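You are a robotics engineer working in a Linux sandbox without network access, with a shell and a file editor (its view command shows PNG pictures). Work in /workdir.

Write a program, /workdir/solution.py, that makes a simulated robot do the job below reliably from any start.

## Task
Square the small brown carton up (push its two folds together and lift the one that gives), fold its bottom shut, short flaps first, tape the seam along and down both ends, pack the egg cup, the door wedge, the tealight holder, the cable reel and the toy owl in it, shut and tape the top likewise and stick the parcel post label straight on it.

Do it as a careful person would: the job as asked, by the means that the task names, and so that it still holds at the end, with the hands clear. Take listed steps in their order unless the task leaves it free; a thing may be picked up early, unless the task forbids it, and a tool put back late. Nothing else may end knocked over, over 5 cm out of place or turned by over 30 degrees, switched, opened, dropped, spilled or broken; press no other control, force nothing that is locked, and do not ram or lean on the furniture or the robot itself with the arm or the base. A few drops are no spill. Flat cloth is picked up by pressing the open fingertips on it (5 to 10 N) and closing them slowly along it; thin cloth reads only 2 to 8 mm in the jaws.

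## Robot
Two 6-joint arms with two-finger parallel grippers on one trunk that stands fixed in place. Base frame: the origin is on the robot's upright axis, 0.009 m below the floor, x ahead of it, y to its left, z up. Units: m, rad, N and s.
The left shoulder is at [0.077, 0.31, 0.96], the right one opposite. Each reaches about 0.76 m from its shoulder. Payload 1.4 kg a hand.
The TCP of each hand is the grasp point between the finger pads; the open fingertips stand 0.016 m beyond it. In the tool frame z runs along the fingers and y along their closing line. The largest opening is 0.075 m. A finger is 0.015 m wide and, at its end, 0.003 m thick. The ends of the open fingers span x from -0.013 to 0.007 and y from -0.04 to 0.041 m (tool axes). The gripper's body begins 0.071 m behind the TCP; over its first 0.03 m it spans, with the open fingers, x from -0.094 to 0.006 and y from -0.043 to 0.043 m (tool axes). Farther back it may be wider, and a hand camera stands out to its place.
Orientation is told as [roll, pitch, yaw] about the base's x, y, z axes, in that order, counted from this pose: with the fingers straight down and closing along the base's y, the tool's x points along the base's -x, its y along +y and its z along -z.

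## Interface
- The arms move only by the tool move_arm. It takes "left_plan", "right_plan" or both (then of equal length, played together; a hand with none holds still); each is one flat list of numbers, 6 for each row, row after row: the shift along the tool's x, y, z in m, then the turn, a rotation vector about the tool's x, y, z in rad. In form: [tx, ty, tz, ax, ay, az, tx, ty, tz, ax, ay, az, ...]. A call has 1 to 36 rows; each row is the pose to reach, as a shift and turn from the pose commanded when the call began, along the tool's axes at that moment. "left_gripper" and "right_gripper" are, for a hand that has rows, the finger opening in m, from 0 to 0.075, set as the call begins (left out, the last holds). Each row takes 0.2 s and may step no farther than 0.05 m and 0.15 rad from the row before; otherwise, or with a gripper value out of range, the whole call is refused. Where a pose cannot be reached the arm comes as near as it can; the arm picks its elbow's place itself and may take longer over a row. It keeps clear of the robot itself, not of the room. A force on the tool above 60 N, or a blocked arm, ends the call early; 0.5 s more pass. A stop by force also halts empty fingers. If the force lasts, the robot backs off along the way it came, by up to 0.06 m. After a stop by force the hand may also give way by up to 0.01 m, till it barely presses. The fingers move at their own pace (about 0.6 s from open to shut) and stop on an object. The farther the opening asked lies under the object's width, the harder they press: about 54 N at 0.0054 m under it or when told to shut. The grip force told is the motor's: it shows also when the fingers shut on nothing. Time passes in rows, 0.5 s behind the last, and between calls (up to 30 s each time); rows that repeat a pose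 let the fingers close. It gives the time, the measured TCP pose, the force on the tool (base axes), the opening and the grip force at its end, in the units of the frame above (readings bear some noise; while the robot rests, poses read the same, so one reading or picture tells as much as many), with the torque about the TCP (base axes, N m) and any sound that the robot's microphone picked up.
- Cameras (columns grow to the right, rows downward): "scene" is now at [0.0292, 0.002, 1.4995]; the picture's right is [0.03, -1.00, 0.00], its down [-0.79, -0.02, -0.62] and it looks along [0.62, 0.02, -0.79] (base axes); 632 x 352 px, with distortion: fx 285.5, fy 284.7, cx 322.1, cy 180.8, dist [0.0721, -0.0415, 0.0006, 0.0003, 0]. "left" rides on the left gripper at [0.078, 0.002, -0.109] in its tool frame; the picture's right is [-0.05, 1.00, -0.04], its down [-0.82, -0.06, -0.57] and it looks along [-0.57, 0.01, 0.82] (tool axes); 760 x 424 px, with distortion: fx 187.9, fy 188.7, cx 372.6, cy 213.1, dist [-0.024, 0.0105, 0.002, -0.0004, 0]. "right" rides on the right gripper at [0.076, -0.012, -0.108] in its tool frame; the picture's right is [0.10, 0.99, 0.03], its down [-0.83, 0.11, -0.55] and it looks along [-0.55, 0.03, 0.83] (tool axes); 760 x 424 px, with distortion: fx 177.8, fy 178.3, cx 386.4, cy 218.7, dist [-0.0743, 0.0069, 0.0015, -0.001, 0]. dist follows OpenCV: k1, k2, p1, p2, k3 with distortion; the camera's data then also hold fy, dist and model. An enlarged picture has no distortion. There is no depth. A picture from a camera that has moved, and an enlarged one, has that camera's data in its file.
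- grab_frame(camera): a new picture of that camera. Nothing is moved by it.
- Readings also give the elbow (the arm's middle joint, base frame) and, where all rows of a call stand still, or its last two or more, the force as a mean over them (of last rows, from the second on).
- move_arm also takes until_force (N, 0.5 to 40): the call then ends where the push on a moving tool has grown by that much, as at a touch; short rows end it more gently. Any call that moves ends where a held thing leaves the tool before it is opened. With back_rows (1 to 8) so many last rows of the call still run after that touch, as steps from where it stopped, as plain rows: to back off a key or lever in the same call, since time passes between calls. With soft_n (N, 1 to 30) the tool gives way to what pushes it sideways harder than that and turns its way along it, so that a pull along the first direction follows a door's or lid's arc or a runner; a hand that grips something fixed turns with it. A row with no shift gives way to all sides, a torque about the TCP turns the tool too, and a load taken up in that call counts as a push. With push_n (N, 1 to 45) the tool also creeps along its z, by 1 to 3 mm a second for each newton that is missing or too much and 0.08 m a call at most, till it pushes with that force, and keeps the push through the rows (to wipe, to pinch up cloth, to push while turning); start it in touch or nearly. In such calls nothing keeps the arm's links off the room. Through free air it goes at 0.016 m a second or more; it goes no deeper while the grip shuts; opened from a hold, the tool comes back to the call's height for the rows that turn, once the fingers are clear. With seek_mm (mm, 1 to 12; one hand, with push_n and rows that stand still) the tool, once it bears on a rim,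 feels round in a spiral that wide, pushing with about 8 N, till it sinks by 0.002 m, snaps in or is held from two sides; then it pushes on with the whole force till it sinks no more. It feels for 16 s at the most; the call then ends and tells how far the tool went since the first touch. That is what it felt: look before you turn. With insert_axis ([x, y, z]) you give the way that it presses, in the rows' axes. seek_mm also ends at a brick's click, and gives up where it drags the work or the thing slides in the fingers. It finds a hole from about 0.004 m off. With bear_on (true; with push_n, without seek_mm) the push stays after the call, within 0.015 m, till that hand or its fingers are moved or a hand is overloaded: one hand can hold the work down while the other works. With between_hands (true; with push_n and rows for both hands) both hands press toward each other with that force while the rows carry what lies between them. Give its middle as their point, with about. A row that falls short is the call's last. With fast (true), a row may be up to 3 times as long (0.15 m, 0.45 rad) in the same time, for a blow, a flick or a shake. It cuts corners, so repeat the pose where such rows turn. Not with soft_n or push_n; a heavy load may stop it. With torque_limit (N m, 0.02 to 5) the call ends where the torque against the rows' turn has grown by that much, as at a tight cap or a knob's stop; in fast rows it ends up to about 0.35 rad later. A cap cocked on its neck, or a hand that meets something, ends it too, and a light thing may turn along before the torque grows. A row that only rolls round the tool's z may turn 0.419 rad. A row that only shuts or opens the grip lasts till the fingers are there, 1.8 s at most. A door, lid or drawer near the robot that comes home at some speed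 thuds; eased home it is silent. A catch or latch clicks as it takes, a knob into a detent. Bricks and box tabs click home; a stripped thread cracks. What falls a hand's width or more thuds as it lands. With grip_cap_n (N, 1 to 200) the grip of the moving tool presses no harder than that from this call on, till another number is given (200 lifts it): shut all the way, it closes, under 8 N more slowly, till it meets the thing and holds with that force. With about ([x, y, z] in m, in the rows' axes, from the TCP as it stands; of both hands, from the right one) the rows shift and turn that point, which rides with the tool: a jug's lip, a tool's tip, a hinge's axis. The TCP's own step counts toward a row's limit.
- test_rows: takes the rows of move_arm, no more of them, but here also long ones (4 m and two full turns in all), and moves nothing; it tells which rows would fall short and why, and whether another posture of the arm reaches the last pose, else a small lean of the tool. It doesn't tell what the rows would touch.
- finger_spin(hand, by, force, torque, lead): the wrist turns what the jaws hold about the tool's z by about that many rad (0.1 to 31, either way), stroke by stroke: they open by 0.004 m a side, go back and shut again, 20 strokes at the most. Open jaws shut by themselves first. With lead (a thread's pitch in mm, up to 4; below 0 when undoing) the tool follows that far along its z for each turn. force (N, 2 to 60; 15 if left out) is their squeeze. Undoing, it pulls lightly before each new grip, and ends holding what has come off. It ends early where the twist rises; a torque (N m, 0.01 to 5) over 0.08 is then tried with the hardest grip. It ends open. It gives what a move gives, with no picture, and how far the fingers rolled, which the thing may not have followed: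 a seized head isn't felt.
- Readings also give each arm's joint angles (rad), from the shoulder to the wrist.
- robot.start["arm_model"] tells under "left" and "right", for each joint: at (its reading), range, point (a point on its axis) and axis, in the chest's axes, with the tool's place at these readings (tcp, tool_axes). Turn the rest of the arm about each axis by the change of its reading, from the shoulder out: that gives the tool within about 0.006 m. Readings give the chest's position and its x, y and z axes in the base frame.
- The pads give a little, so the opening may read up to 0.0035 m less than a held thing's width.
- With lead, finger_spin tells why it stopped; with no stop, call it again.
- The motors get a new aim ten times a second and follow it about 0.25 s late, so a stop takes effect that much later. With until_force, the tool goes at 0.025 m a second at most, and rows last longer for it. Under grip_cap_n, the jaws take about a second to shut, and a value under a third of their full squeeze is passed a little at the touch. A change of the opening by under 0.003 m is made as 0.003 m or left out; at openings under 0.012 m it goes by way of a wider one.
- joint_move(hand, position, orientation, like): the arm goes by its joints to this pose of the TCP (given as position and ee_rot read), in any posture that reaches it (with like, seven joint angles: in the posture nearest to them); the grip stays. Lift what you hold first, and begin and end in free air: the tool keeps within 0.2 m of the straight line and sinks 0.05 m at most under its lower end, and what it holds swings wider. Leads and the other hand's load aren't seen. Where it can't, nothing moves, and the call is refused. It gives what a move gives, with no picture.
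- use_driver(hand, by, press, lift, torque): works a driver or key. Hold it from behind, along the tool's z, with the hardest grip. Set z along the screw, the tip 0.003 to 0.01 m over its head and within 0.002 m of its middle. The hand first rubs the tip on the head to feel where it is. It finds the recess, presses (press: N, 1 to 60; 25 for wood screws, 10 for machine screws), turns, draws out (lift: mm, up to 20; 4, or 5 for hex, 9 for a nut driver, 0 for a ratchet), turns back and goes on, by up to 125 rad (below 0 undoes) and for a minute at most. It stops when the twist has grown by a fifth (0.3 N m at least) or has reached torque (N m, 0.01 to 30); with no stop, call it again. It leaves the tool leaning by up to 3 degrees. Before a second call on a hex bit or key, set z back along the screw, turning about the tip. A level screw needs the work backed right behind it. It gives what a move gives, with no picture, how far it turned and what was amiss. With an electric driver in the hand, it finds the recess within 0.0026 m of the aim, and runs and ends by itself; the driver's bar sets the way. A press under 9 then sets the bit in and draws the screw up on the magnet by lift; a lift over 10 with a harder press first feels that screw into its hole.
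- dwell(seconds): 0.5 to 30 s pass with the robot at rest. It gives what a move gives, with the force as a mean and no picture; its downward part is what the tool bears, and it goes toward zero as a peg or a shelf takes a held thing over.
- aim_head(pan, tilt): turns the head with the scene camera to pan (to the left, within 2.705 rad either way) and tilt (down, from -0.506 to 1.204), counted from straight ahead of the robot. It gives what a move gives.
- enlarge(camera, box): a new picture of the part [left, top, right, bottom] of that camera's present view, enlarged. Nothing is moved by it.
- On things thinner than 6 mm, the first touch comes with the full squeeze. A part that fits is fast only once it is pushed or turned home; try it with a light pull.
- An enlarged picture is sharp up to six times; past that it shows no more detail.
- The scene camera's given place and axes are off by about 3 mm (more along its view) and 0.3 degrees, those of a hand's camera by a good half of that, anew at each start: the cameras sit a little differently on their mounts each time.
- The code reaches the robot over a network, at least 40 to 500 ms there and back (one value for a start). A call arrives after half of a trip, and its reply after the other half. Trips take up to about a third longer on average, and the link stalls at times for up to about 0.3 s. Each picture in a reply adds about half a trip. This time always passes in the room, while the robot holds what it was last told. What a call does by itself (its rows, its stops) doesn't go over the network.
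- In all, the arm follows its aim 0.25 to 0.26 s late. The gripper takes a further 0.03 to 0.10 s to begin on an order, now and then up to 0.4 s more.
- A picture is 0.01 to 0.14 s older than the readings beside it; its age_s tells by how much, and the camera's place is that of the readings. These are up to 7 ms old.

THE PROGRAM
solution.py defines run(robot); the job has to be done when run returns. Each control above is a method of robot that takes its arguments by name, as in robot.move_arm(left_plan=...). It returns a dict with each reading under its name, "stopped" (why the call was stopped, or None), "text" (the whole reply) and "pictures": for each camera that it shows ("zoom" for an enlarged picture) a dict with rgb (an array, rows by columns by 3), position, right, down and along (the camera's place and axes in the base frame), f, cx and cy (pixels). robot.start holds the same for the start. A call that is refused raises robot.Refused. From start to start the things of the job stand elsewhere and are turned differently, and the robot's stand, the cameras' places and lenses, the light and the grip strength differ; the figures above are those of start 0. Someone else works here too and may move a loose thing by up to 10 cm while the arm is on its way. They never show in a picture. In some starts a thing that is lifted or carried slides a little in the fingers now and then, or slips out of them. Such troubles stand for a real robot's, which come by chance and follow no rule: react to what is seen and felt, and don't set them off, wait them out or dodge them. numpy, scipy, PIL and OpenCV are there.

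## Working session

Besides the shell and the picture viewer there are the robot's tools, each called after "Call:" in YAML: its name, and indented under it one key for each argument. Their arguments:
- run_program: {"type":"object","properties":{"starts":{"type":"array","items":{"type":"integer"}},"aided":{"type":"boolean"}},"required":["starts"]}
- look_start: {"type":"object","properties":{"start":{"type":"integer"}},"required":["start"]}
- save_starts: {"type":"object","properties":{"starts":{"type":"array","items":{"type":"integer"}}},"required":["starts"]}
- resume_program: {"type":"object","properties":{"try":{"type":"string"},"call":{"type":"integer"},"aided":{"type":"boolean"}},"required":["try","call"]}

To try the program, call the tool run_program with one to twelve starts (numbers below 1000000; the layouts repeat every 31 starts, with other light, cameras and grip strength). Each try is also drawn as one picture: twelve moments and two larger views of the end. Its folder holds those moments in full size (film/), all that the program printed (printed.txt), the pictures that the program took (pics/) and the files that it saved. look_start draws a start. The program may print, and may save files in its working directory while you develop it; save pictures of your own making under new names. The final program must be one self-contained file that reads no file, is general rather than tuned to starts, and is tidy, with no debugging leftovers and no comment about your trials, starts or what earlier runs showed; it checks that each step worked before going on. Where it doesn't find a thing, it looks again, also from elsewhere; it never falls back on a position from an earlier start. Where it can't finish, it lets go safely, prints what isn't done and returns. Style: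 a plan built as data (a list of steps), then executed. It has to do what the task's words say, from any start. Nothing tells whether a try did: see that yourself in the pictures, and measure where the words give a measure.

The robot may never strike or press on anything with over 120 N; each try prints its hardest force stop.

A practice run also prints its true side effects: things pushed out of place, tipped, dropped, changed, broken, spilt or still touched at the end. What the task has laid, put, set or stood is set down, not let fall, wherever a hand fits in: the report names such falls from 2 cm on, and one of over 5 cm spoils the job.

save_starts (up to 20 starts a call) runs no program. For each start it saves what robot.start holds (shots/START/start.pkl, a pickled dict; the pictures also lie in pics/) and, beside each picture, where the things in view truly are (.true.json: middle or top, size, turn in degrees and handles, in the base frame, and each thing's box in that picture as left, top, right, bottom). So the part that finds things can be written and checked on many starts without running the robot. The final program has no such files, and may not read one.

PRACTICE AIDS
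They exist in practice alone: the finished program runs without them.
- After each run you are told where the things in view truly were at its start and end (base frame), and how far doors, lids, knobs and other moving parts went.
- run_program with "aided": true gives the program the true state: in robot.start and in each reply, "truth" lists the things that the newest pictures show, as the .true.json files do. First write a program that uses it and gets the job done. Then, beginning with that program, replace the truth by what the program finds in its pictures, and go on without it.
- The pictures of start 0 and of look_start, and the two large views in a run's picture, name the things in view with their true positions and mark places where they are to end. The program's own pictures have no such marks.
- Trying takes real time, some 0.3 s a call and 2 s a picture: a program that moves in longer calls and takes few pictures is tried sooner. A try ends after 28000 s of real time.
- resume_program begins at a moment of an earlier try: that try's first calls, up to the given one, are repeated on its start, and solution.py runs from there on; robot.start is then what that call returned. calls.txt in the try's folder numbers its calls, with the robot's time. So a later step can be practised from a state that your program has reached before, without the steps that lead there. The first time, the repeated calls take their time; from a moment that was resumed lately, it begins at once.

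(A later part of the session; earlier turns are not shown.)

```bash
cd /workdir && cat src/rig.py
```

```text
from kin import *  # LOCAL

# ---------------------------------------------------------------- the robot


class View:
    """A picture with its camera."""

    def __init__(self, d):
        self.rgb = np.ascontiguousarray(d['rgb']).astype(np.uint8)
        u, _, vt = np.linalg.svd(np.column_stack([d['right'], d['down'], d['along']]))
        self.pose = Pose(d['position'], u @ vt)
        self.K = np.array([[d['f'], 0, d['cx'] - 0.5], [0, d.get('fy', d['f']), d['cy'] - 0.5], [0, 0, 1.0]])
        self.dist = np.array(d.get('dist', np.zeros(5)), float)
        self.h, self.w = self.rgb.shape[:2]

    def project(self, points, pose=None):
        c = (pose or self.pose).local(points)
        z = np.maximum(c[..., 2], 1e-4)
        x, y = c[..., 0] / z, c[..., 1] / z
        k1, k2, p1, p2, k3 = self.dist
        r2 = np.minimum(x * x + y * y, 6.0)
        g = 1 + r2 * (k1 + r2 * (k2 + r2 * k3))
        xd = x * g + 2 * p1 * x * y + p2 * (r2 + 2 * x * x)
        yd = y * g + p1 * (r2 + 2 * y * y) + 2 * p2 * x * y
        return np.stack([self.K[0, 0] * xd + self.K[0, 2], self.K[1, 1] * yd + self.K[1, 2]], -1)

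    def shows(self, points, rim=4):
        uv = self.project(points)
        return (self.pose.local(points)[..., 2] > 0.02) & np.all((uv > rim) & (uv < [self.w - rim, self.h - rim]), -1)

    def rays(self, pixels):
        pixels = np.asarray(pixels, float)
        n = cv2.undistortPointsIter(pixels.reshape(-1, 1, 2), self.K, self.dist, None, None,
                                    (cv2.TERM_CRITERIA_COUNT, 30, 0)).reshape(-1, 2)
        return (np.c_[n, np.ones(len(n))] @ self.pose.R.T).reshape(pixels.shape[:-1] + (3,))

    def on_level(self, pixels, z):
        d = self.rays(pixels)
        return self.pose.p + d * ((z - self.pose.p[2]) / d[..., 2])[..., None]


class Aim(Pose):
    """A pose of the tool, with the force that it is to exert at a point given in its own axes."""

    def __init__(self, pose, force=None, point=None):
        super().__init__(pose.p, pose.R)
        self.force = np.array(getattr(pose, 'force', (0, 0, 0)) if force is None else force, float)
        self.point = np.array(getattr(pose, 'point', (0, 0, 0.013)) if point is None else point, float)

    def toward(self, other, share):
        return Aim(super().toward(other, share), self.force + share * (other.force - self.force), other.point)


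PARK = {'left': Pose([0.10, 0.52, 1.0], from_rpy([0, 0, 1.3])), 'right': Pose([0.10, -0.52, 1.0], from_rpy([0, 0, -1.3]))}


class Rig:
    """The robot's controls, in true poses of the base frame."""

    def __init__(self, robot):
        self.robot = robot
        self.now = robot.start
        self.arm = {h: Arm(h) for h in HANDS}
        self.offset = {h: np.zeros(6) for h in HANDS}
        self.lens = {h: Pose(np.zeros(3)) for h in HANDS}
        self.payload = {h: (0.0, np.zeros(3)) for h in HANDS}
        self.held = {h: None for h in HANDS}
        self.berth, self.whim, self.random = 0.025, 0.0, np.random.default_rng(0)
        self.obstacles = {'stand': [Box(Pose([0.045, 0, 0.6]), (0.122, 0.45, 0.295)),
                                    Box(Pose([-0.04, 0, 1.2]), (0.05, 0.05, 0.4))]}
        self.sent = {h: self.reading(h) for h in HANDS}
        self.aim = {h: Aim(self.pose(h)) for h in HANDS}
        self.camera = {h: View(self.now['pictures'][h]) for h in HANDS}
        for hand, view in self.camera.items():
            view.mount = self.reading(hand).inv() * view.pose

    def reading(self, hand):
        return Pose(self.now[hand + '_position'], from_rpy(self.now[hand + '_ee_rot']))

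    def read_joints(self, hand):
        return self.arm[hand].joints(self.now[hand + '_joint angles'])

    def joints(self, hand):
        return self.read_joints(hand) + self.offset[hand]

    def pose(self, hand):
        return self.arm[hand].forward(self.joints(hand))

    def width(self, hand):
        return self.now[hand + '_gripper_width']

    def force(self, hand):
        """What the tool exerts at its aim's point, reckoned from how far the soft joints have given way."""
        arm, q, (weight, middle) = self.arm[hand], self.joints(hand), self.payload[hand]
        sent = arm.inverse([self.sent[hand].moved(arm.shift)])[0][0] + self.offset[hand]
        torques = (sent - q) * arm.STIFFNESS - arm.torques(q, weight * UP, middle)
        levers = np.column_stack([arm.torques(q, way, self.aim[hand].point) for way in np.eye(3)])
        return np.linalg.lstsq(levers / arm.FRICTION[:, None], torques / arm.FRICTION, rcond=None)[0]

    def call(self, name, **arguments):
        try:
            reply = getattr(self.robot, name)(**arguments)
        except self.robot.Refused as refusal:
            raise Failed('%s was refused: %s' % (name, refusal)) from None
        if 'left_position' in reply:
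            self.now = reply
        return reply

    def look(self, camera, box=None):
        """A new picture, or an enlarged part of it."""
        if box is None:
            view = View(self.call('grab_frame', camera=camera)['pictures'][camera])
        else:
            view = View(self.call('enlarge', camera=camera, box=[int(round(b)) for b in box])['pictures']['zoom'])
        if camera in HANDS:
            view.mount = self.reading(camera).inv() * view.pose
            view.pose = self.pose(camera) * self.lens[camera] * view.mount
        view.arms = tuple(np.concatenate(part) for part in zip(*(self.balls(h) for h in HANDS)))
        return view

    def balls(self, hand, q=None, opening=None):
        return self.arm[hand].balls(self.joints(hand) if q is None else q,
                                    self.width(hand) if opening is None else opening, self.held[hand])

    def room(self, hand, q, opening=None, ignore=()):
        """For each of these postures, how far the arm stays from the obstacles, the other arm and itself."""
        middles, radii = self.balls(hand, q, opening)
        boxes = [box for name, boxes in self.obstacles.items() if name not in ignore for box in boxes]
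        things = np.delete(np.min([box.distance(middles) for box in boxes], 0) - radii, Arm.SHOULDER, 1)
        own = norm(middles[:, Arm.OUTRIGGERS, None] - middles[:, None, Arm.UPPER]) - radii[Arm.OUTRIGGERS, None] - radii[Arm.UPPER]
        room = np.minimum(things.min(1), own.min((1, 2)) + 0.02)
        return room if 'arm' in ignore else np.minimum(room, self.apart((middles, radii), self.balls(OTHER[hand])))

    def apart(self, mine, theirs):
        """The gap between the arms' balls, less the berth that the robot insists on round its links."""
        a, b = (np.r_[radii[:18] - 0.01, radii[18:-9], radii[-9:] + self.berth] for _, radii in (mine, theirs))
        return ((norm(mine[0][:, :, None] - theirs[0]) - b).min(-1) - a).min(-1)

    def route(self, hand, start, goal, opening=None, margin=0.02):
        """Postures that lead from start to goal clear of everything: two random trees, then short cuts."""
        ends = np.array([start, goal])
        at_ends = np.minimum(self.room(hand, ends, opening) - 0.002, margin)
        weights = vec(1, 1, 1, 0.6, 0.6, 0.4)

        def line(a, b):
            return np.linspace(a, b, 2 + int(np.abs((b - a) * weights).sum() / 0.06))

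        def clear(a, b):
            q = line(a, b)
            need = (at_ends + 0.04 * norm((q[:, None] - ends) * weights)).min(1)
            return np.all(self.room(hand, q, opening) >= np.minimum(need, margin))

        def rising(end):
            """The first branches lead straight up from an end, as far as there is room."""
            arm = self.arm[hand]
            q, slack = arm.inverse([arm.forward(ends[end]).moved(z * UP) for z in np.linspace(0.015, 0.12, 8)])
            free = np.cumprod((slack > 0.05) & (self.room(hand, q, opening) > min(at_ends[end], 0.008))).sum()
            return [[ends[end], *q[:count]] for count in range(free + 1)]

        random = self.random
        low, high = np.maximum(Arm.LOW + [0, .3, .5, .1, .1, .1], ends.min(0) - 0.9), np.minimum(Arm.HIGH - .1, ends.max(0) + 0.9)
        trees, way = (rising(0), rising(1)), [start, goal] if clear(start, goal) else None
        for attempt in range(0 if way else 2400):
            mine, theirs = trees if attempt % 2 else trees[::-1]
            target = low + (high - low) * random.random(6)
            branch = min(mine, key=lambda b: norm((b[-1] - target) * weights))
            new = branch[-1] + (target - branch[-1]) * min(1, random.uniform(0.1, 0.6) / norm((target - branch[-1]) * weights))
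            if clear(branch[-1], new):
                mine.append(branch + [new])
                facing = min(theirs, key=lambda b: norm((b[-1] - new) * weights))
                if clear(new, facing[-1]):
                    way = (mine[-1] + facing[::-1])[::1 if attempt % 2 else -1]
                    break
        if way is None:
            raise NoWay('the %s arm finds no free way' % hand)
        for _ in range(40 if len(way) > 2 else 0):
            i, j = sorted(random.choice(len(way) - 1, 2, replace=False))
            a, b = (way[k] + random.random() * (way[k + 1] - way[k]) for k in (i, j))
            if clear(a, b):
                way[i + 1:j + 1] = [a, b]
        return np.vstack([np.linspace(a, b, 2 + int(np.abs(b - a).max() / 0.1))[1:] for a, b in zip(way, way[1:])])

    def travel(self, hand, goal, opening=None):
        """Goes through free air to a pose, and sets the fingers on the way."""
        arm = self.arm[hand]
        goal = arm.reachable(goal)
        q = arm.inverse([self.aim[hand], goal])[0]
        way = self.route(hand, q[0], q[1], max(self.width(hand), opening or 0))
        path = [arm.forward(posture) for posture in way[:-1]] + [goal]
        self.move({hand: path}, None if opening is None else {hand: opening}, step=0.048, turn=0.14, rest=1)

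    def commands(self, hand, aims):
        """The poses to send so that the soft joints come to rest at these aims."""
        arm = self.arm[hand]
        q = arm.inverse(aims)[0]
        weight, middle = self.payload[hand]
        torques = arm.torques(q, np.array([a.force for a in aims]), np.array([a.point for a in aims]))
        torques += arm.torques(q, weight * UP, middle)
        q = q - self.offset[hand] + torques / arm.STIFFNESS
        q = np.clip(q, arm.LOW + [.01, .01, .3, .01, .01, .01], arm.HIGH - 0.01)
        return [Pose(p - arm.shift, R) for p, R in zip(*arm.chain(q)[:2])]

    def jump(self, hand, pose):
        """Goes to a pose by the joints; this also tells exactly what the arm was last sent."""
        sent = self.commands(hand, [Aim(pose)])[0]
        self.call('joint_move', hand=hand, position=sent.p.tolist(), orientation=to_rpy(sent.R).tolist())
        self.sent[hand], self.aim[hand] = sent, Aim(pose)

    def move(self, paths, grips=None, step=0.03, turn=0.12, rest=0, **options):
        """Plays the hands' lists of aims together."""
        paths = {h: [Aim(a) for a in (p if isinstance(p, list) else [p])] for h, p in paths.items()}
        rows = {h: [] for h in paths}
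        last = {h: self.aim[h] for h in paths}
        for i in range(max(len(p) for p in paths.values())):
            goal = {h: p[min(i, len(p) - 1)] for h, p in paths.items()}
            for h, part in self.divide(last, goal, step, turn).items():
                rows[h] += part
            last = goal
        for h, aims in rows.items():
            for i in np.flatnonzero(self.arm[h].inverse(aims)[1] < 0):
                aims[i] = Aim(self.arm[h].reachable(aims[i]), aims[i].force, aims[i].point)
            last[h], rows[h] = aims[-1], self.commands(h, aims)
        sends = {h: [self.sent[h]] for h in paths}
        for goal in zip(*rows.values()):
            for h, part in self.divide({h: sends[h][-1] for h in paths}, dict(zip(rows, goal)), 0.048, 0.14).items():
                sends[h] += part
        sends = {h: s[1:] + s[-1:] * rest for h, s in sends.items()}
        for first in range(0, len(sends[h]), 36):
            arguments = dict(options)
            for h in paths:
                steps = [self.sent[h].inv() * s for s in sends[h][first:first + 36]]
                arguments[h + '_plan'] = [float(v) for s in steps for v in (*s.p, *rlog(s.R))]
                if grips and h in grips and first == 0:
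                    arguments[h + '_gripper'] = float(grips[h])
            reply = self.call('move_arm', **arguments)
            stopped = reply['stopped'] or ('out of reach' if 'out of reach' in reply['text'] else None)
            self.berth += 0.01 * ('would meet' in reply['text'] and 'body' not in reply['text'])
            for h in paths:
                self.sent[h] = self.reading(h) if stopped else sends[h][first:first + 36][-1]
                self.aim[h] = Aim(self.pose(h)) if stopped else last[h]
            if stopped:
                raise Failed('the move was stopped: %s' % stopped)

    @staticmethod
    def divide(starts, goals, step, turn):
        """Equally many rows for each hand, none longer than this step and turn."""
        n = max(max(norm(goals[h].p - starts[h].p) / step, starts[h].angle_to(goals[h]) / turn,
                    norm(Aim(goals[h]).force - Aim(starts[h]).force) / 2.5) for h in goals)
        n = max(1, math.ceil(n - 1e-6))
        return {h: [starts[h].toward(goals[h], (k + 1) / n) for k in range(n)] for h in goals}

    def lag(self, hand):
        """What the joints' friction has left the tool short of its aim."""
        return np.clip(self.aim[hand].p - self.pose(hand).p, -0.012, 0.012)

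    def true_up(self, hand):
        aim = self.aim[hand]
        self.move({hand: Aim(aim.moved(self.lag(hand)), aim.force, aim.point)}, rest=1)
        self.aim[hand] = aim

    def grip(self, hand, width, rows=4, **options):
        self.move({hand: [self.aim[hand]] * rows}, {hand: width}, **options)

    def wait(self, seconds):
        calls = math.ceil(seconds / 30)
        for _ in range(calls):
            self.call('dwell', seconds=max(0.5, seconds / calls))

    def park(self, *hands):
        for hand in hands or [h for h in HANDS if self.held[h] is None]:
            if norm(self.aim[hand].p - PARK[hand].p) > 0.02:
                self.travel(hand, PARK[hand])
```

```bash
cd /workdir && cat src/bench.py src/handle.py src/carry.py
```

```text
from touch import *  # LOCAL

# ---------------------------------------------------------------- what is known of the table


class Bench:
    """The table and the things on it, as the head's camera places them."""

    def __init__(self, rig):
        self.rig = rig
        self.items, self.load, self.taken = {}, dict.fromkeys(HANDS), {}
        self.wide = self.view = self.level = self.table = self.tray = self.spot = self.packing_spot = self.squaring_place = None
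        self.carton = self.shapes = self.gun = self.gun_home = self.gun_rest = self.label = self.label_plan = None
        self.attempt, self.lane = 0, 0.0

    def view_of(self, point, half):
        """An enlarged picture from the head, this far (rad) to either side of a point."""
        wide = self.wide
        reach = min(half * wide.K[0, 0], wide.w / 2 - 1) * vec(1, wide.h / wide.w)
        middle = np.clip(wide.project(point), reach, vec(wide.w, wide.h) - reach)
        self.view = self.rig.look('scene', [*middle - reach, *middle + reach])
        return self.view

    def overview(self):
        return self.view_of(self.wide.pose.at(0, 0, 1), 0.8)

    def hand_view(self, hand, points, side=UP, boxes=()):
        rig = self.rig
        rig.travel(hand, rig.arm[hand].forward(viewing_postures(rig, hand, points, side, boxes)[0]))
        return rig.look(hand)

    def seek(self, name, see, place, half, hand=None):
        """Looks where a thing should be, then all over the table with the arms aside, then through the free hands."""
        found = hand and see(self.rig.look(hand)) or see(self.view_of(place, half))
        if not found:
            self.rig.park()
            found = see(self.view_of(place, half)) or see(self.overview())
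            found = found and (see(self.view_of(getattr(found, 'pose', found).p, half)) or found)
        for hand, y in zip(HANDS, (0.1, -0.45)):
            if not found and self.load[hand] is None:
                found = see(self.hand_view(hand, ring(0.2, 0) + vec(self.table.at(0.2, 0.65, 0)[0], y, self.level)))
                self.rig.park(hand)
        if not found:
            raise Failed('the %s is not to be seen' % name)
        return found

    def find_table(self):
        """Turns the head till it sees the flat carton, whose size tells the table's height."""
        guess = self.rig.now['chest position'][2] - 0.22
        for pan in (-0.3, 0.1, -0.7):
            self.rig.call('aim_head', pan=pan, tilt=1.0)
            self.wide = self.rig.look('scene')
            view = self.overview()
            carton = search_carton(view, guess, card_votes(view, guess, [], 4), 4, flat_carton(0.5, 0, guess, -90 * DEG), range(-80, 90, 10))
            found = see_level(self.view_of(carton.pose.p, 0.42), carton, guess)
            if found:
                self.level, self.table = found[0], see_table(self.wide, found[0])
                self.rig.obstacles['table'] = [Box(self.table * Pose([0.4, 0.66, -0.3]), (0.41, 0.68, 0.3))]
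                self.rig.obstacles['back'] = [Box(self.table * Pose([0.7, 1.0, 0]), (0.21, 0.35, 0.08))]
                return self.expect(found[1])
        raise Failed('the carton is not to be seen')

    def expect(self, carton, *others):
        """The carton should be like this from now on, though it may turn out like one of the others."""
        self.carton = carton.renamed()
        self.shapes = [self.carton] + [other.renamed() for other in others]
        self.rig.obstacles['carton'] = carton.panels()

    def see_carton(self, view):
        others = [box for name in ('tape gun', 'leaflet', *ITEMS) for box in self.rig.obstacles.get(name, ())]
        return see_carton(view, self.level, others, self.shapes)

    def find_carton(self):
        self.expect(self.seek('carton', self.see_carton, self.carton.pose.p, 0.47))
        compare(self)  # DEV
        return self.carton

    def confirm_carton(self):
        """Makes sure that the carton was not moved while the arms were on their way."""
        pose, seen = self.carton.pose, self.see_carton(self.view_of(self.carton.pose.p, 0.47))
        if seen and max(norm(seen.pose.p - pose.p), 0.1 * seen.pose.angle_to(pose)) > 0.012 + 0.006 * self.attempt:
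            self.expect(seen)
            raise Failed('the carton has been moved')

    def floor(self, eye, point):
        """The height that a loose thing stands at there; None off the table, in the carton or behind something."""
        boxes = [Box(box.pose, box.half + 0.005) for name in ('carton', 'tape gun') for box in self.rig.obstacles.get(name, ())]
        boxes.append(self.carton.inside())
        if self.rig.obstacles['table'][0].distance(point) > 0.04 or ray_depths(eye, (point - eye)[None], boxes)[0] < 1:
            return None
        return self.level + 0.004 * (self.tray is None or self.tray.distance(point) < 0.01)

    def find_item(self, name, hand=None):
        place = self.items[name].pose.p if name in self.items else self.table.at(0.2, 1.05, 0)
        item = self.seek(name, lambda view: see_item(view, self.level, name, self.floor, hand and self.items[name]), place, 0.3, hand)
        self.items[name], self.rig.obstacles[name] = item, [item]
        return item

    def find_tray(self, near):
        self.tray = see_tray(self.view_of(near, 0.3), self.level, near)
        self.rig.obstacles['tray'] = [self.tray]

    def find_gun(self, hand=None):
        def see(view):
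            return see_gun(view, self.level, *self.rig.obstacles['table'], self.gun, 1 - 0.1 * self.attempt * (view is self.view))

        self.gun = self.seek('tape gun', see, self.gun.at(0.07, 0, 0) if self.gun else self.table.at(0.25, 0.3, 0), 0.35, hand)
        self.rig.obstacles['tape gun'] = gun_boxes(self.gun)
        return self.gun

    def see_label(self, view=None):
        return see_label(view or self.view_of(self.label.p, 0.22), self.level, self.level + FEEDER_HEIGHT, AHEAD, self.rig.obstacles['leaflet'])

    def find_label(self):
        place = self.label.p if self.label else self.table.at(0.4, 0.8, FEEDER_HEIGHT)
        self.label = self.seek('label', self.see_label, place, 0.22)
        self.rig.obstacles['feeder'] = [Box(self.label * Pose([0.026, 0, -FEEDER_HEIGHT / 2]), (0.06, 0.06, FEEDER_HEIGHT / 2))]
        return self.label

    def hold(self, hand, name, pose):
        """Notes that the hand has gripped a thing in this pose."""
        rig, self.load[hand], self.taken[hand] = self.rig, name, pose
        rig.obstacles.pop(name, None)
        if name in ITEMS:
            item = self.items[name]
            ends = item.pose.at(np.outer((-1, 1), (item.half[0] - item.half[1]) * AHEAD))
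            rig.held[hand] = np.c_[pose.local(ends), np.full(2, item.half[1] + 0.003)]
        else:
            self.gun_home = self.gun_home or self.gun
            rig.held[hand] = np.c_[pose.local(self.gun.at(GUN_BALLS[:, :3])), GUN_BALLS[:, 3]]
            rig.payload[hand] = (GUN_WEIGHT, pose.local(self.gun.at(0.1, 0.01, 0)))

    def let_go(self, hand, pose=None):
        """Notes that the hand's load now stands where the hand has this pose or, with no pose, that it is lost."""
        rig, name = self.rig, self.load[hand]
        self.load[hand], rig.held[hand], rig.payload[hand] = None, None, (0.0, np.zeros(3))
        if pose and name in ITEMS:
            self.items[name] = Box(pose * self.taken[hand].inv() * self.items[name].pose, self.items[name].half)
            rig.obstacles[name] = [self.items[name]]
        elif pose:
            self.gun = pose * self.taken[hand].inv() * self.gun
            rig.obstacles[name] = gun_boxes(self.gun)

    def has_lost(self, hand):
        return self.load[hand] not in (None, 'label') and self.rig.width(hand) < 0.01

    def confirm_load(self, hand):
        require(not self.has_lost(hand), 'the %s has slipped out of the hand' % self.load[hand])

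    def free_spot(self, wish, radius, inset, ignore=(), shape=((0, 0, 0),)):
        """The place nearest to this one that leaves so much room round a shape and lies so far from the table's edge."""
        steps = np.arange(-0.25, 0.25, 0.005)
        spots = np.array([(wish[0] + x, wish[1] + y, self.level + 0.012) for x in steps for y in steps])
        room = np.min([box.distance(spots[:, None] + shape).min(1) for name, boxes in self.rig.obstacles.items()
                       if name not in ('table', *ignore) for box in boxes], 0)
        lack = np.maximum(radius - room, 0) + np.maximum(inset - self.table.local(spots)[:, 0], 0)
        return spots[(norm(spots[:, :2] - wish[:2]) + 4 * lack).argmin(), :2]


def survey(bench):
    rig = bench.rig
    for hand in HANDS:
        rig.jump(hand, PARK[hand])
    bench.find_table()
    compare(bench, True)  # DEV
    rig.obstacles['leaflet'] = [see_leaflet(bench.wide, bench.level) or Box(bench.table * Pose([0.7, 0.5, 0]), (0.2, 0.3, 0.3))]
    bench.find_gun()
    bench.find_label()
    bench.find_tray(np.mean([bench.find_item(name).pose.p for name in ITEMS], 0))
    bench.spot = bench.free_spot(vec(0.37, -0.19), 0.165, 0.105, ('carton', 'tape gun'))
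    bench.packing_spot = bench.free_spot(vec(0.37, bench.spot[1] - 0.12), 0.15, 0.095, ('carton', 'tape gun'))
    log('table', bench.table, 'spots', bench.spot, bench.packing_spot)  # DEV


def fit_arm(hand, views, carton, level):
    """The joint offsets, shift and camera mount with which all these pictures show the carton where it is."""
    arm, boxes = Arm(hand), carton.panels()

    def model(x):
        arm.shift = x[6:9]
        for view in views:
            view.pose = arm.forward(view.q + x[:6]) * Pose(x[9:12], rotv(x[12:])) * view.mount
            view.arms = arm.balls(view.q + x[:6], view.opening)
        return boxes

    spreads = vec(.008, .01, .012, .04, .025, .04, .012, .008, .01, .002, .002, .002, .003, .003, .003)
    return fit_outline(views, level, model, spreads, (0.2, 0.14, 0.08, 0.05, 0.03, 0.02, 0.015))


def calibrate(bench, hand):
    """Learns where the hand truly is, by looking at the flat carton in postures as unlike as can be."""
    rig, carton = bench.rig, bench.find_carton()
    rim = carton.pose.at([(u, 0, v) for u in np.linspace(-.185, .185, 7) for v in (-.125, .125)] +
                         [(u, 0, v) for u in (-.185, .185) for v in (-.09, -.03, .03, .09)])
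    rig.obstacles['carton'] = [Box(bench.table * Pose([0.4, 0.66, 0]), (0.45, 0.7, 0.08))]
    postures, picked, views = viewing_postures(rig, hand, rim)[:100], [0], []
    while len(picked) < 6:
        picked.append(norm((postures[:, None] - postures[picked]) * [2, 2, 2, 1, 1, .7]).min(1).argmax())
    for q in sorted(postures[picked], key=lambda q: q[5]):
        rig.travel(hand, rig.arm[hand].forward(q))
        rig.wait(0.5)
        views.append(rig.look(hand))
        views[-1].q, views[-1].opening = rig.read_joints(hand), rig.width(hand)
    rig.park(hand)
    bench.expect(carton)
    bench.confirm_carton()
    x, share = fit_arm(hand, views, carton, bench.level)
    log('calib', hand, np.round(x[:6] / DEG, 1), np.round(x[6:12] * 1000, 1), '%.2f' % share)  # DEV
    require(share > 0.6 - 0.04 * bench.attempt, 'the %s hand does not find the carton where the head saw it' % hand)
    rig.offset[hand], rig.arm[hand].shift, rig.lens[hand] = x[:6], x[6:9], Pose(x[9:12], rotv(x[12:]))
    rig.aim[hand] = Aim(rig.pose(hand))
    rig.travel(hand, PARK[hand])
from bench import *  # LOCAL

# ---------------------------------------------------------------- moving the carton

ACROSS = -90 * DEG
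PINCHES = [(slant, side) for slant in range(-50, 51, 10) for side in (1, -1) if slant * side <= 20]


def bring(rig, goals, openings=None):
    """Takes the hands to these poses, one after the other; a hand that is in the way makes room and comes second."""
    def go(hand):
        rig.travel(hand, goals[hand], openings[hand] if openings else 0.0)

    first, *second = goals
    q = rig.arm[first].inverse([goals[first]])[0]
    if second and rig.room(first, q)[0] < min(0.03, rig.room(first, q, None, ['arm'])[0]):
        rig.park(*second)
    go(first)
    for hand in second:
        try:
            go(hand)
        except NoWay:
            rig.park(first)
            go(hand)
            go(first)


def take_hold(bench, ways):
    """Comes to the first touch of each hand."""
    bring(bench.rig, {h: eased(way[0], 0.022) for h, way in ways.items()})
    bench.confirm_carton()
    bench.rig.move({h: [eased(way[0]), way[0]] for h, way in ways.items()}, step=0.012, turn=0.09, rest=1)


def let_off(rig, ways, gap=0.025):
    rig.move({h: [eased(way[-1]), eased(way[-1], gap)] for h, way in ways.items()}, step=0.012)


def shove(bench, spot, turn, repeats=0):
    """Slides and turns the standing carton between two fingertips, low enough not to tip it; a repeat presses harder and aims farther."""
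    rig, carton = bench.rig, bench.carton
    shift, turn = np.r_[spot[:2] - carton.pose.p[:2], 0], turn + repeats * np.clip(turn / 2, -0.08, 0.08)
    shares = np.linspace(0, 1, 2 + int(max(abs(turn) / (18 * DEG), norm(shift) / 0.06)))
    cartons = [carton.at(carton.pose.turned(UP, s * turn).moved(s * shift)) for s in shares]
    halfway = carton.at(carton.pose.turned(UP, turn / 2))
    left = min(range(4), key=lambda side: halfway.on_wall(side, 1)[1][1])
    height = np.clip(bench.level + 0.1 - carton.pose.p[2], -0.022, 0.025)
    touches = {h: [Touch(*c.on_wall(side, 5 + 0.6 * repeats, height)) for c in cartons] for h, side in zip(HANDS, (left, left ^ 1))}
    ways = steer(rig, touches, [c.panels() for c in cartons])
    take_hold(bench, ways)
    bench.expect(cartons[-1])
    rig.move(ways, step=0.012, turn=0.09, rest=2)
    let_off(rig, ways)
    bench.find_carton()


def lead(rig, hand, way, opening, squeeze):
    """Of these poses, the first leads to a pinch and the last two away from it; the thing is led along the others."""
    rig.move({hand: way[1]}, step=0.015, rest=1)
    rig.grip(hand, 0, 6, grip_cap_n=squeeze)
    try:
        rig.move({hand: way[2:-2]}, step=0.012, turn=0.08, rest=2)
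    finally:
        rig.grip(hand, opening)
    rig.move({hand: way[-2]}, step=0.008, rest=2)
    rig.move({hand: way[-1]}, step=0.015)
    rig.park()


def lead_by_flap(bench, options, poses, result, scenes=None):
    """One hand leads the carton by a flap, along the poses(*option) that suit it best."""
    rig = bench.rig
    picks = {h: choose(rig, h, options, poses, 0.003, scenes, ('carton', 'arm')) for h in HANDS}
    hand = min(picks, key=lambda h: picks[h][1])
    way = poses(*picks[hand][0])
    log('choose lead', hand, np.round(picks[hand][0], 3).tolist(), '%.2f' % picks[hand][1])  # DEV
    rig.park(OTHER[hand])
    rig.travel(hand, way[0], 0.05)
    bench.confirm_carton()
    bench.expect(result, bench.carton)
    lead(rig, hand, way, 0.05, 25)
    bench.find_carton()


def draw(bench, spot, turn):
    """Slides and turns the carton by a flap; as long as both its ends are open, a squeeze would flatten it again."""
    carton = bench.carton
    goal = carton.at(carton.pose.turned(UP, turn).moved(np.r_[spot[:2] - carton.pose.p[:2], 0]))

    def poses(flap, slant, side):
        along = carton.wall(flap).R[:, 0]
        start = Pose(carton.on_flap(flap, 0)[0], axes(leaning(along, slant * DEG), side * along))
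        end = goal.pose * carton.pose.inv() * start
        return [start.moved(0.055 * UP), start, end, end, end.moved(0.055 * UP)]

    lead_by_flap(bench, {(flap, slant, side): abs(slant) / 100 + 5 * abs(carton.flaps[1, flap])
                         for flap in range(4) for slant, side in PINCHES}, poses, goal)


def set_carton(bench, spot, yaw=ACROSS, slack=0.02):
    """Brings the carton to this spot and turn by the shorter way."""
    for repeats in range(5):
        pose = bench.carton.pose
        turn = wrap(yaw - bearing(pose.R[:, 0]), math.pi)
        if norm(spot[:2] - pose.p[:2]) < slack and abs(turn) < 5.5 * slack:
            return
        if bench.carton.flaps.max() > 70 * DEG:
            shove(bench, spot, turn, repeats)
        else:
            draw(bench, spot, turn)
        slack *= 1.2
    raise Failed('the carton does not stay where it is put')


def half_turn(bench):
    """Turns the carton till its taped end, passing on the robot's side, is on the left."""
    bench.find_carton()
    for count in range(6):
        lid = bench.carton.lid()
        end = max((1, -1), key=lambda end: taped(bench.view, bench.level, lid, np.outer((.05, .065, .08, .095), end * AHEAD)).sum())
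        to_go = (bearing(end * lid.R[:, 0]) / DEG - 30) % 360 - 60
        if to_go < 60:
            return set_carton(bench, bench.spot)
        shove(bench, bench.spot, ((132 if to_go > 150 else 42) - to_go) * DEG, max(0, count - 1))
        bench.rig.park()
        bench.find_carton()
    raise Failed('the carton does not turn')


def lay_over(bench, spot):
    """Lifts the standing carton by a fingertip on each end wall, near the robot's side; its weight and their twist lay it over.

    It comes down going forward, so that the table sweeps its flaps back if it has not turned all the way."""
    rig, carton = bench.rig, bench.carton
    axis, pivot = heading(bearing(carton.pose.R[:, 0])), vec(0, -0.041, -0.003)
    poses = []
    for share, short, angle, rise in ((0, 0, 0, 0), (0.2, 0.016, 12, 0.035), (0.7, 0.056, 45, 0.07), (1, 0.08, 80, 0.07), (1, 0.07, 90, 0.025),
                                      (1, 0, 90, -0.01)):
        turned = carton.pose.turned(axis, -angle * DEG, carton.pose.at(pivot))
        poses.append(turned.moved(np.r_[share * (spot[:2] - carton.pose.at(pivot)[:2]), rise] - short * AHEAD))
    touches = {hand: [Touch(pose.at(pivot - side * (Carton.LENGTH / 2 + Carton.BOARD) * AHEAD), 9.2 * side * axis, twist=-side * pose.angle_to(before))
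                      for before, pose in zip(poses[:1] + poses, poses)] for hand, side in zip(HANDS, (1, -1))}
    ways = steer(rig, touches, [carton.at(pose).panels() for pose in poses])
    take_hold(bench, ways)
    bench.expect(carton.at(poses[-1]).resting(bench.level), carton)
    state(bench, (0, [np.round((rig.pose(h).p - rig.aim[h].p) * 1000) for h in HANDS]))  # DEV
    rig.move(ways, step=0.01, turn=0.1, rest=1)
    state(bench, (5, [np.round((rig.pose(h).p - rig.aim[h].p) * 1000) for h in HANDS]))  # DEV
    let_off(rig, ways)


def stand_up(bench, spot):
    """Pinches the lying carton's upper flap on the robot's side and raises that end till the carton stands."""
    carton = bench.carton
    axis = heading(bearing(carton.pose.R[:, 0]))
    ahead = np.cross(UP, axis)
    pinch = carton.pose.local(carton.pose.p - 0.108 * ahead + (Carton.WIDTH + Carton.BOARD) / 2 * UP)
    shift = np.r_[vec(max(spot[0] - 0.02, 0.385), spot[1]) - carton.pose.p[:2], 0]

    def raised(angle, lift=0.0):
        pose = carton.pose.turned(axis, -angle * DEG).moved(min(1, angle / 55) * shift - 0.06 * math.sin(2 * angle * DEG) * ahead)
        return carton.at(pose).resting(bench.level + lift)

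    stages = {angle: raised(angle, 0.012 * (0 < angle < 90)).pose for angle in (0, 12, 25, 32, 39, 45, 60, 65, 70, 80, 90)}

    def poses(first, last, slant, side):
        def pinching(angle, pitch):
            along = rot(axis, -pitch * DEG) @ ahead
            return Pose(stages[angle].at(pinch), axes(math.cos(slant * DEG) * along + math.sin(slant * DEG) * axis, side * axis))

        start, end = pinching(0, first), pinching(90, last).moved(0.02 * ahead)
        return [start.moved(-0.047 * ahead + first * 5e-4 * (ahead + UP)), start, pinching(first, first), pinching(45, 45), pinching(last, last),
                pinching(last, last).moved(-0.012 * UP), end, end.moved(0.05 * UP)]

    lead_by_flap(bench, {(first, last, slant, side): (first / 48) ** 2 + (90 - last) / 100 + abs(slant) / 200
                         for first in (12, 25, 32, 39) for last in (60, 65, 70, 80) for slant, side in PINCHES}, poses, raised(90))
    require(abs(bench.carton.pose.R[2, 2]) > 0.9, 'the carton does not stand')


def stand_bottom_up(bench):
    if abs(bench.carton.pose.R[2, 2]) < 0.9:
        stand_up(bench, bench.spot)


def quarter_turns(bench):
    """Finds the half taped carton and tells how far it has been turned over."""
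    bench.rig.park()
    pose = bench.find_carton().pose
    turns = see_quarter_turns(bench.view, bench.level, bench.carton)
    log('quarter turns', turns)  # DEV
    pose = Pose(pose.p, rot(UP, bearing(pose.R[:, 0])) @ rot(AHEAD, -turns * 90 * DEG))
    bench.expect(Carton(pose, 90 * DEG, np.outer((0, 90 * DEG), np.ones(4))).resting(bench.level))
    bench.find_carton()
    return turns


def turn_over(bench):
    if quarter_turns(bench) == 0:
        set_carton(bench, bench.spot, ACROSS, 0.03)
        lay_over(bench, vec(max(0.455, bench.spot[0] + 0.01), bench.spot[1] - 0.06))
    if quarter_turns(bench) == 1:
        stand_up(bench, bench.packing_spot)
    require(quarter_turns(bench) == 2, 'the carton has not turned over')
from fold import *  # LOCAL

# ---------------------------------------------------------------- taking things up and laying them down


def before(pose, gap):
    """Where the open fingers come to a pose from: from above, or from the side if one of them goes under the thing."""
    return pose.back(gap) if abs(pose.R[2, 1]) > 0.7 else pose.moved(gap * UP)


def opening_for(pose, width):
    return min(0.075, width + 0.033 - 0.017 * pose.R[2, 1] ** 2)


def take_up(bench, hand, name, find, grip, width, squeeze):
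    """Comes over a thing, looks once more from there, and lifts it. grip(thing) is the hand's pose on what find() gave."""
    rig, pose = bench.rig, grip(find())
    opening = opening_for(pose, width)
    rig.travel(hand, before(pose, 0.07), opening)
    planned, pose = pose, grip(find(hand))
    log('hover', name, np.round((pose.p - planned.p) * 1000), '%.1f' % (pose.angle_to(planned) / DEG))  # DEV
    require(max(norm(pose.p - planned.p), 0.06 * pose.angle_to(planned)) < 0.02 + 0.008 * bench.attempt, 'the %s has been moved' % name)
    rig.move({hand: before(pose, 0.04)}, step=0.015)
    rig.true_up(hand)
    rig.move({hand: pose.moved(-0.004 * UP)}, step=0.012, rest=1)
    rig.grip(hand, 0, 7, grip_cap_n=squeeze)
    log('take', hand, name, rig.width(hand), '%.4f' % width, np.round((rig.pose(hand).p - pose.p) * 1000))  # DEV
    if not 0.5 * width < rig.width(hand) < width + 0.015:
        rig.grip(hand, opening)
        raise Failed('the %s is not in the hand' % name)
    bench.hold(hand, name, pose)
    rig.move({hand: pose.moved(0.07 * UP)}, step=0.015, rest=1)
    bench.confirm_load(hand)


def lay_down(bench, hand, pose):
    """Sets what the hand holds down on the table, with the hand in this pose."""
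    rig = bench.rig
    rig.travel(hand, pose.moved(0.05 * UP))
    bench.confirm_load(hand)
    rig.move({hand: pose.moved(-0.003 * UP)}, step=0.008, rest=1)
    bench.let_go(hand, pose)
    rig.move({hand: pose.moved(-0.002 * UP)}, rest=2)
    rig.grip(hand, opening_for(pose, rig.width(hand)))
    rig.move({hand: before(pose, 0.075)}, step=0.015)
```

```bash
cd /workdir && cat src/tape.py
```

```text
from carry import *  # LOCAL

# ---------------------------------------------------------------- taping

ROLLER, ROLLER_RADIUS = vec(0.235, -0.033, 0), 0.0125


def carrying(lean, roll=0, side=-1):
    """The hand on the gun's handle, with its camera toward the roller (side 1) or away from it."""
    return Pose([0.037 + 0.007 * side, 0, -0.006 * abs(math.cos(roll * DEG))], rot(AHEAD, roll * DEG) @ axes(leaning(AHEAD, lean * DEG), side * AHEAD))


TAPING = carrying(5, 0, 1)


def take_gun(bench, grasp):
    take_up(bench, 'right', 'tape gun', bench.find_gun, lambda gun: gun * grasp, 0.032 if abs(grasp.R[2, 1]) > 0.7 else 0.023, 200)


def gun_grasps(rig, gun):
    """The cost and best grasp for each way of holding the gun; the hand may come rolled, as the handle settles square in the jaws."""
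    options = {(lean, face + roll, side): abs(lean - 10) / 100 + abs(roll) / 25
               for lean in range(-35, 46, 10) for face, most in ((0, 32), (90, 22), (180, 32), (270, 22))
               for side in (1, -1) for roll in np.linspace(-most, most, 9)}
    costs = rate(rig, 'right', options, lambda *o: [before(gun * carrying(*o), gap) for gap in (0, 0.07)], 0.05,
                 [gun_boxes(gun)[1:] + rig.obstacles['table']] * 2, ('tape gun', 'table', 'arm')).reshape(-1, 9)
    return costs.min(1), [list(options)[9 * k + best] for k, best in enumerate(costs.argmin(1))]


def gun_stop(bench, gun):
    """A free place in easy reach for the gun, lying like this."""
    middle = np.r_[gun.at(0.07, 0, 0)[:2], bench.level]
    spot = bench.free_spot(vec(0.42, -0.52), 0.06, 0.13, ['tape gun'], gun.at(GUN_BALLS[::2, :3]) - middle)
    return gun.moved(np.r_[spot - middle[:2], 0])


def drag_gun(bench):
    """Drags the gun by its roller to where its handle can be taken."""
    rig, gun = bench.rig, bench.gun
    back = -heading(bearing(gun.R[:, 0]))
    stops = {turn: gun_stop(bench, gun.turned(UP, turn * DEG)) for turn in range(-75, 76, 25)}
    costs = {turn: gun_grasps(rig, stop)[0].min() + abs(turn) / 50 for turn, stop in stops.items()}

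    def poses(turn, tilt, roll, side):
        start = Pose(gun.at(ROLLER) + 0.008 * UP, rot(back, roll * DEG) @ axes(leaning(back, tilt * DEG), side * back))
        end = stops[turn] * gun.inv() * start
        return [start.back(0.06), start, end, end, end.back(0.06)]

    options = {(turn, tilt, roll, side): cost + abs(tilt) / 100 + abs(roll) / 25
               for turn, cost in costs.items() for tilt in range(-15, 80, 15) for roll in range(-30, 31, 15) for side in (1, -1)}
    best, cost = choose(rig, 'right', options, poses, 0.075, [gun_boxes(gun)[:2] + rig.obstacles['table']] * 2 + [()] * 3, ('tape gun', 'table', 'arm'))
    require(cost < UNREACHED, 'the tape gun lies out of reach')
    way = poses(*best)
    rig.travel('right', way[0], 0.075)
    bench.gun = stops[best[0]]
    rig.obstacles['tape gun'] = gun_boxes(bench.gun)
    lead(rig, 'right', way, 0.075, 200)


def lies_at(gun, place):
    return norm(gun.p - place.p) < 0.025 and gun.angle_to(place) < 10 * DEG


def move_gun(bench, place):
    """Lays the gun at this place; where one grasp does not suit both ends, it is laid down and taken anew on the way."""
    rig = bench.rig
    for _ in range(6):
        if lies_at(bench.find_gun(), place):
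            return
        if gun_grasps(rig, bench.gun)[0].min() > 8 - 12 * rig.whim * rig.random.random():
            drag_gun(bench)
            continue
        stops, rated = [], []
        firm = (level_pose(0, 0, bench.level, yaw * DEG) * lying for yaw in range(0, 360, 30) for lying in GUN_SIDES[:3])
        for more in ([bench.gun, place], (gun_stop(bench, gun) for gun in firm)):
            stops += more
            rated += [gun_grasps(rig, stop) for stop in stops[len(rated):]]
            costs = np.array([cost for cost, _ in rated])
            legs = (costs[:, None] + costs).min(-1) + 2
            if legs[0, 1] < 5.5:
                break
        onward = np.where(np.arange(len(stops)) == 1, 0, np.minimum(legs[:, 1], (legs + legs[:, 1]).min(1)))
        stop = 1 + (legs[0] + onward)[1:].argmin()
        hold = (costs[0] + costs[stop]).argmin()
        log('choose move_gun', stop, stops[stop], vec(*rated[0][1][hold]), vec(*rated[stop][1][hold]).tolist(), '%.2f' % (legs[0, stop] - 3), np.round([costs[0, hold], legs[0, 1], onward[stop]], 1))  # DEV
        take_gun(bench, carrying(*rated[0][1][hold]))
        lay_down(bench, 'right', stops[stop] * carrying(*rated[stop][1][hold]))
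        bench.gun = stops[stop]  # DEV
        rig.park()
    raise Failed('the tape gun does not stay where it is laid')


def gun_place(bench, grasps, left_limit):
    """A place for the gun, right of this limit, where the hand can take it in these grasps; gives its cost too."""
    def place(x, y, yaw):
        return level_pose(x, y, bench.level + GUN_HEIGHT, yaw * DEG)

    def unfit(gun):
        inset = bench.table.local(gun.at([(0.057, 0, 0), (0.129, 0.0265, 0), (0.15, 0, 0)]))[:, :2].min()
        leftmost = max(box.corners()[:, 1].max() for box in gun_boxes(gun))
        return 20 * shortfall(inset, 0.075) + 10 * shortfall(left_limit - leftmost, 0.09) + abs(bearing(gun.R[:, 0]) + 2) / 10

    options = itertools.product(np.arange(0.28, 0.6, 0.02), np.arange(-0.76, -0.48, 0.02), range(-130, -40, 8))
    best, cost = choose(bench.rig, 'right', {option: unfit(place(*option)) for option in options},
                        lambda *o: [(place(*o) * grasp).moved(z * UP) for grasp in grasps for z in (0, 0.07)],
                        0.05, None, ('tape gun', 'table', 'carton', 'arm'))
    return place(*best), cost


def lay_gun_aside(bench):
    """Clears the flat carton's right fold, if possible with the gun lying ready for taping."""
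    bench.squaring_place = squaring_place(bench)
    limit = min(fold.at(right_fold(0))[1] for fold in (left_fold(bench), bench.squaring_place))
    place, cost = gun_place(bench, [TAPING, carrying(15)], limit)
    bench.gun_rest = place if cost < 1.5 else None
    move_gun(bench, bench.gun_rest or gun_place(bench, [carrying(25)], limit)[0])


def lay_gun_ready(bench):
    bench.gun_rest = bench.gun_rest or gun_place(bench, [TAPING, carrying(15)], bench.packing_spot[1] - 0.12)[0]
    move_gun(bench, bench.gun_rest)


def put_gun_back(bench):
    rig = bench.rig
    rig.obstacles['its place'] = gun_boxes(bench.gun_home)
    spot = bench.free_spot(bench.carton.pose.p, 0.16, 0.11, ['carton'])
    del rig.obstacles['its place']
    set_carton(bench, spot, bearing(bench.carton.pose.R[:, 0]))
    rig.park()
    move_gun(bench, bench.gun_home)


def present_grasp(bench):
    """How the gun sits in the jaws. If it has swung far, the table is to straighten it as it is laid back."""
    bench.confirm_load('right')
    hand, bench.rig.held['right'] = bench.rig.pose('right'), None
    grasp = see_grasp(bench.rig.look('right'), bench.view_of(hand.at(0.13, 0, 0), 0.42), bench.level, hand, TAPING)
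    bench.hold('right', 'tape gun', bench.gun * grasp)
    bench.taken['right'] = bench.gun * Pose(grasp.p, TAPING.toward(grasp, 0.4).R)
    require(grasp.angle_to(TAPING) < 10 * DEG and norm(grasp.p - TAPING.p) < 0.018, 'the tape gun has slid in the hand')
    return grasp


def holding_shut(lid, height, force, turn, tilt):
    """The left hand with a fingertip on each long flap."""
    toward = rot(UP, turn * DEG) @ lid.R[:, 0]
    return Aim(fingertips(lid.at(-0.068, 0, height), leaning(toward, tilt * DEG), -toward), -force * UP)


def rolling(lid, grasp, along, height, lean, push=0.0, press=0.0):
    """The right hand with the roller's axle at this place over the seam. The wrist's play draws it aside as it presses."""
    way, across = -lid.R[:, 0], lid.R[:, 1]
    x = rot(-across, lean * DEG) @ -UP
    R = np.column_stack([x, np.cross(x, across), -across])
    gun = Pose(lid.at(along, 0.003 + press / 1000, height) - R @ ROLLER, R)
    return Aim(gun * grasp, push * way - press * UP, grasp.local(ROLLER))


def follow_lid(bench, lid):
    """Sees where the carton, held shut, has been pushed to; its lid should be about here."""
    carton = bench.carton.folded(dict.fromkeys(range(4), 90))
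    carton = carton.at(lid * carton.lid().inv() * carton.pose)
    seen, share = fit_carton(bench.view_of(carton.pose.p, 0.42), bench.level, carton)
    log('held', np.round(lid.local(seen.lid().at([(-.11, 0, 0), (.11, 0, 0)])).ravel() * 1000), '%.2f' % share)  # DEV
    bench.expect(carton.at(seen.pose) if share > 0.4 else carton, bench.shapes[-1])
    return bench.carton.lid()


def press_shut(bench, hold):
    rig, carton, lid = bench.rig, bench.carton, bench.carton.lid()
    stages = [(0.045, 0), (0.03, 10), (0.002, 18), (0.002, 25)] if carton.flaps[1, NEAR] < 80 * DEG else [(0.002, 0), (0.002, 23)]
    rig.move({'left': [holding_shut(lid, *stage, *hold) for stage in stages]}, step=0.01, rest=1)
    state(bench, ('holding', np.round(lid.local(rig.pose('left').at(TIP)), 4)))  # DEV
    require(lid.local(rig.pose('left').at(TIP))[2] < 0.025, 'the flaps do not go down')


def half_raised(bench):
    """The hand with the gun halfway between lying and taping, low over the table and well inside its edge."""
    hand = (bench.gun_rest * TAPING).toward(rolling(bench.carton.lid(), TAPING, 0.2, 0, -25), 0.4)
    roller = bench.table.local(hand.at(TAPING.local(ROLLER)))
    return hand.moved(bench.table.R @ vec(np.clip(0.13 - roller[0], 0, 0.13), 0, 0.065 - roller[2]))


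def lay_strip(bench):
    """The left hand holds the flaps shut while the gun rolls up the right end and along the seam, past its middle."""
    rig, lid = bench.rig, bench.carton.lid()
    wall, corner, push = Carton.LENGTH / 2 + Carton.BOARD + ROLLER_RADIUS, 0.103, 6.5
    hold, _ = choose(rig, 'left', {(turn, tilt): turn / 60 + (tilt - 40) ** 2 / 200 for turn in (0, 10, 20, 30) for tilt in range(35, 66, 5)},
                     lambda *o: [holding_shut(lid, height, 0, *o) for height in (0.075, 0)], 0.06, None, ('carton', 'arm'))
    bring(rig, {'left': holding_shut(lid, 0.075, 0, *hold), 'right': rolling(lid, TAPING, wall + 0.025, -0.032, -25)}, {'left': 0.06, 'right': None})
    bench.confirm_carton()
    grasp = present_grasp(bench)
    press_shut(bench, hold)
    lid, held = follow_lid(bench, lid), rig.aim['left']

    def roll(*stages):
        """Gives where the roller gets to. The left hand takes up most of its push."""
        aims = [rolling(lid * Pose(bench.lane * LEFT), grasp, *stage) for stage in stages]
        rig.move({'right': aims, 'left': [Aim(held, held.force - aim.force * (0.65, 0.65, 0)) for aim in aims]}, step=0.008, turn=0.06, rest=2)
        state(bench, np.round(lid.local((rig.pose('right') * grasp.inv()).at(ROLLER)), 4))  # DEV
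        return lid.local(rig.pose('right').at(grasp.local(ROLLER)))

    for stages in ([(wall, -0.034, -25), (wall, -0.034, -25, push)], [(wall, -0.06, -25, push)]):
        lid = lid * Pose(np.clip(roll(*stages)[0] - wall, -0.02, 0.01) * AHEAD)
    roll((wall, -0.006, -25, push), (wall - 0.003, 0.006, -25, 3), (wall - 0.01, 0.02, -20), (corner, 0.02, -10))
    felt, lid = lid, follow_lid(bench, lid)
    corner -= np.clip(felt.local(lid.p)[0] - 0.005, 0, 0.012) + 0.001 * bench.attempt
    for _ in range(3):
        along, _, height = roll((corner, 0.016, -5), (corner, ROLLER_RADIUS, 0), (corner, ROLLER_RADIUS, 0, 1, push + 1.5))
        require(height > -0.01, 'the roller has slipped off the edge')
        aside = see_ribbon(bench.view_of(lid.at(corner, 0, 0), 0.2), bench.level, lid * Pose([along, 0, 2 * ROLLER_RADIUS]))
        log('aside %.0f lane %.0f' % (1000 * aside, 1000 * bench.lane))  # DEV
        bench.lane = np.clip(bench.lane - 0.8 * aside, -0.02, 0.02)
        if abs(aside) < 0.006:
            break
    roll((-0.03, ROLLER_RADIUS, 0, 1, push + 1.5))
    roll((-0.03, 0.03, -5), (-0.01, 0.145, -25))
    rig.move({'left': [eased(held), eased(held, 0.07)]}, step=0.012)


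def tape_end(bench):
    """Tapes the right end and its half of the seam, and looks at the strip from the head and the right hand."""
    rig = bench.rig
    rig.park()
    lay_gun_ready(bench)
    set_carton(bench, bench.spot, ACROSS, 0.035)
    rig.park()
    take_gun(bench, TAPING)
    rig.travel('right', half_raised(bench))
    lay_strip(bench)
    rig.travel('right', half_raised(bench))
    lay_down(bench, 'right', bench.gun_rest * TAPING)
    rig.park()
    carton = bench.find_carton()
    lid = carton.lid()
    require(taped(bench.view, bench.level, lid, np.outer(np.linspace(-0.005, 0.105, 12), AHEAD)).all(), 'the tape has not stuck all along the seam')
    end = vec(*[(Carton.LENGTH / 2 + Carton.BOARD, 0, -z) for z in (0.013, 0.021, 0.029, 0.037)])
    close = bench.hand_view('right', lid.at(np.vstack([end + y * LEFT for y in (-0.07, -0.02, 0, 0.02, 0.07)])), unit(lid.R[:, 0] + UP), carton.panels())
    rig.park()
    require(taped(close, bench.level, lid, end).all(), 'the tape has not stuck to the end')
```

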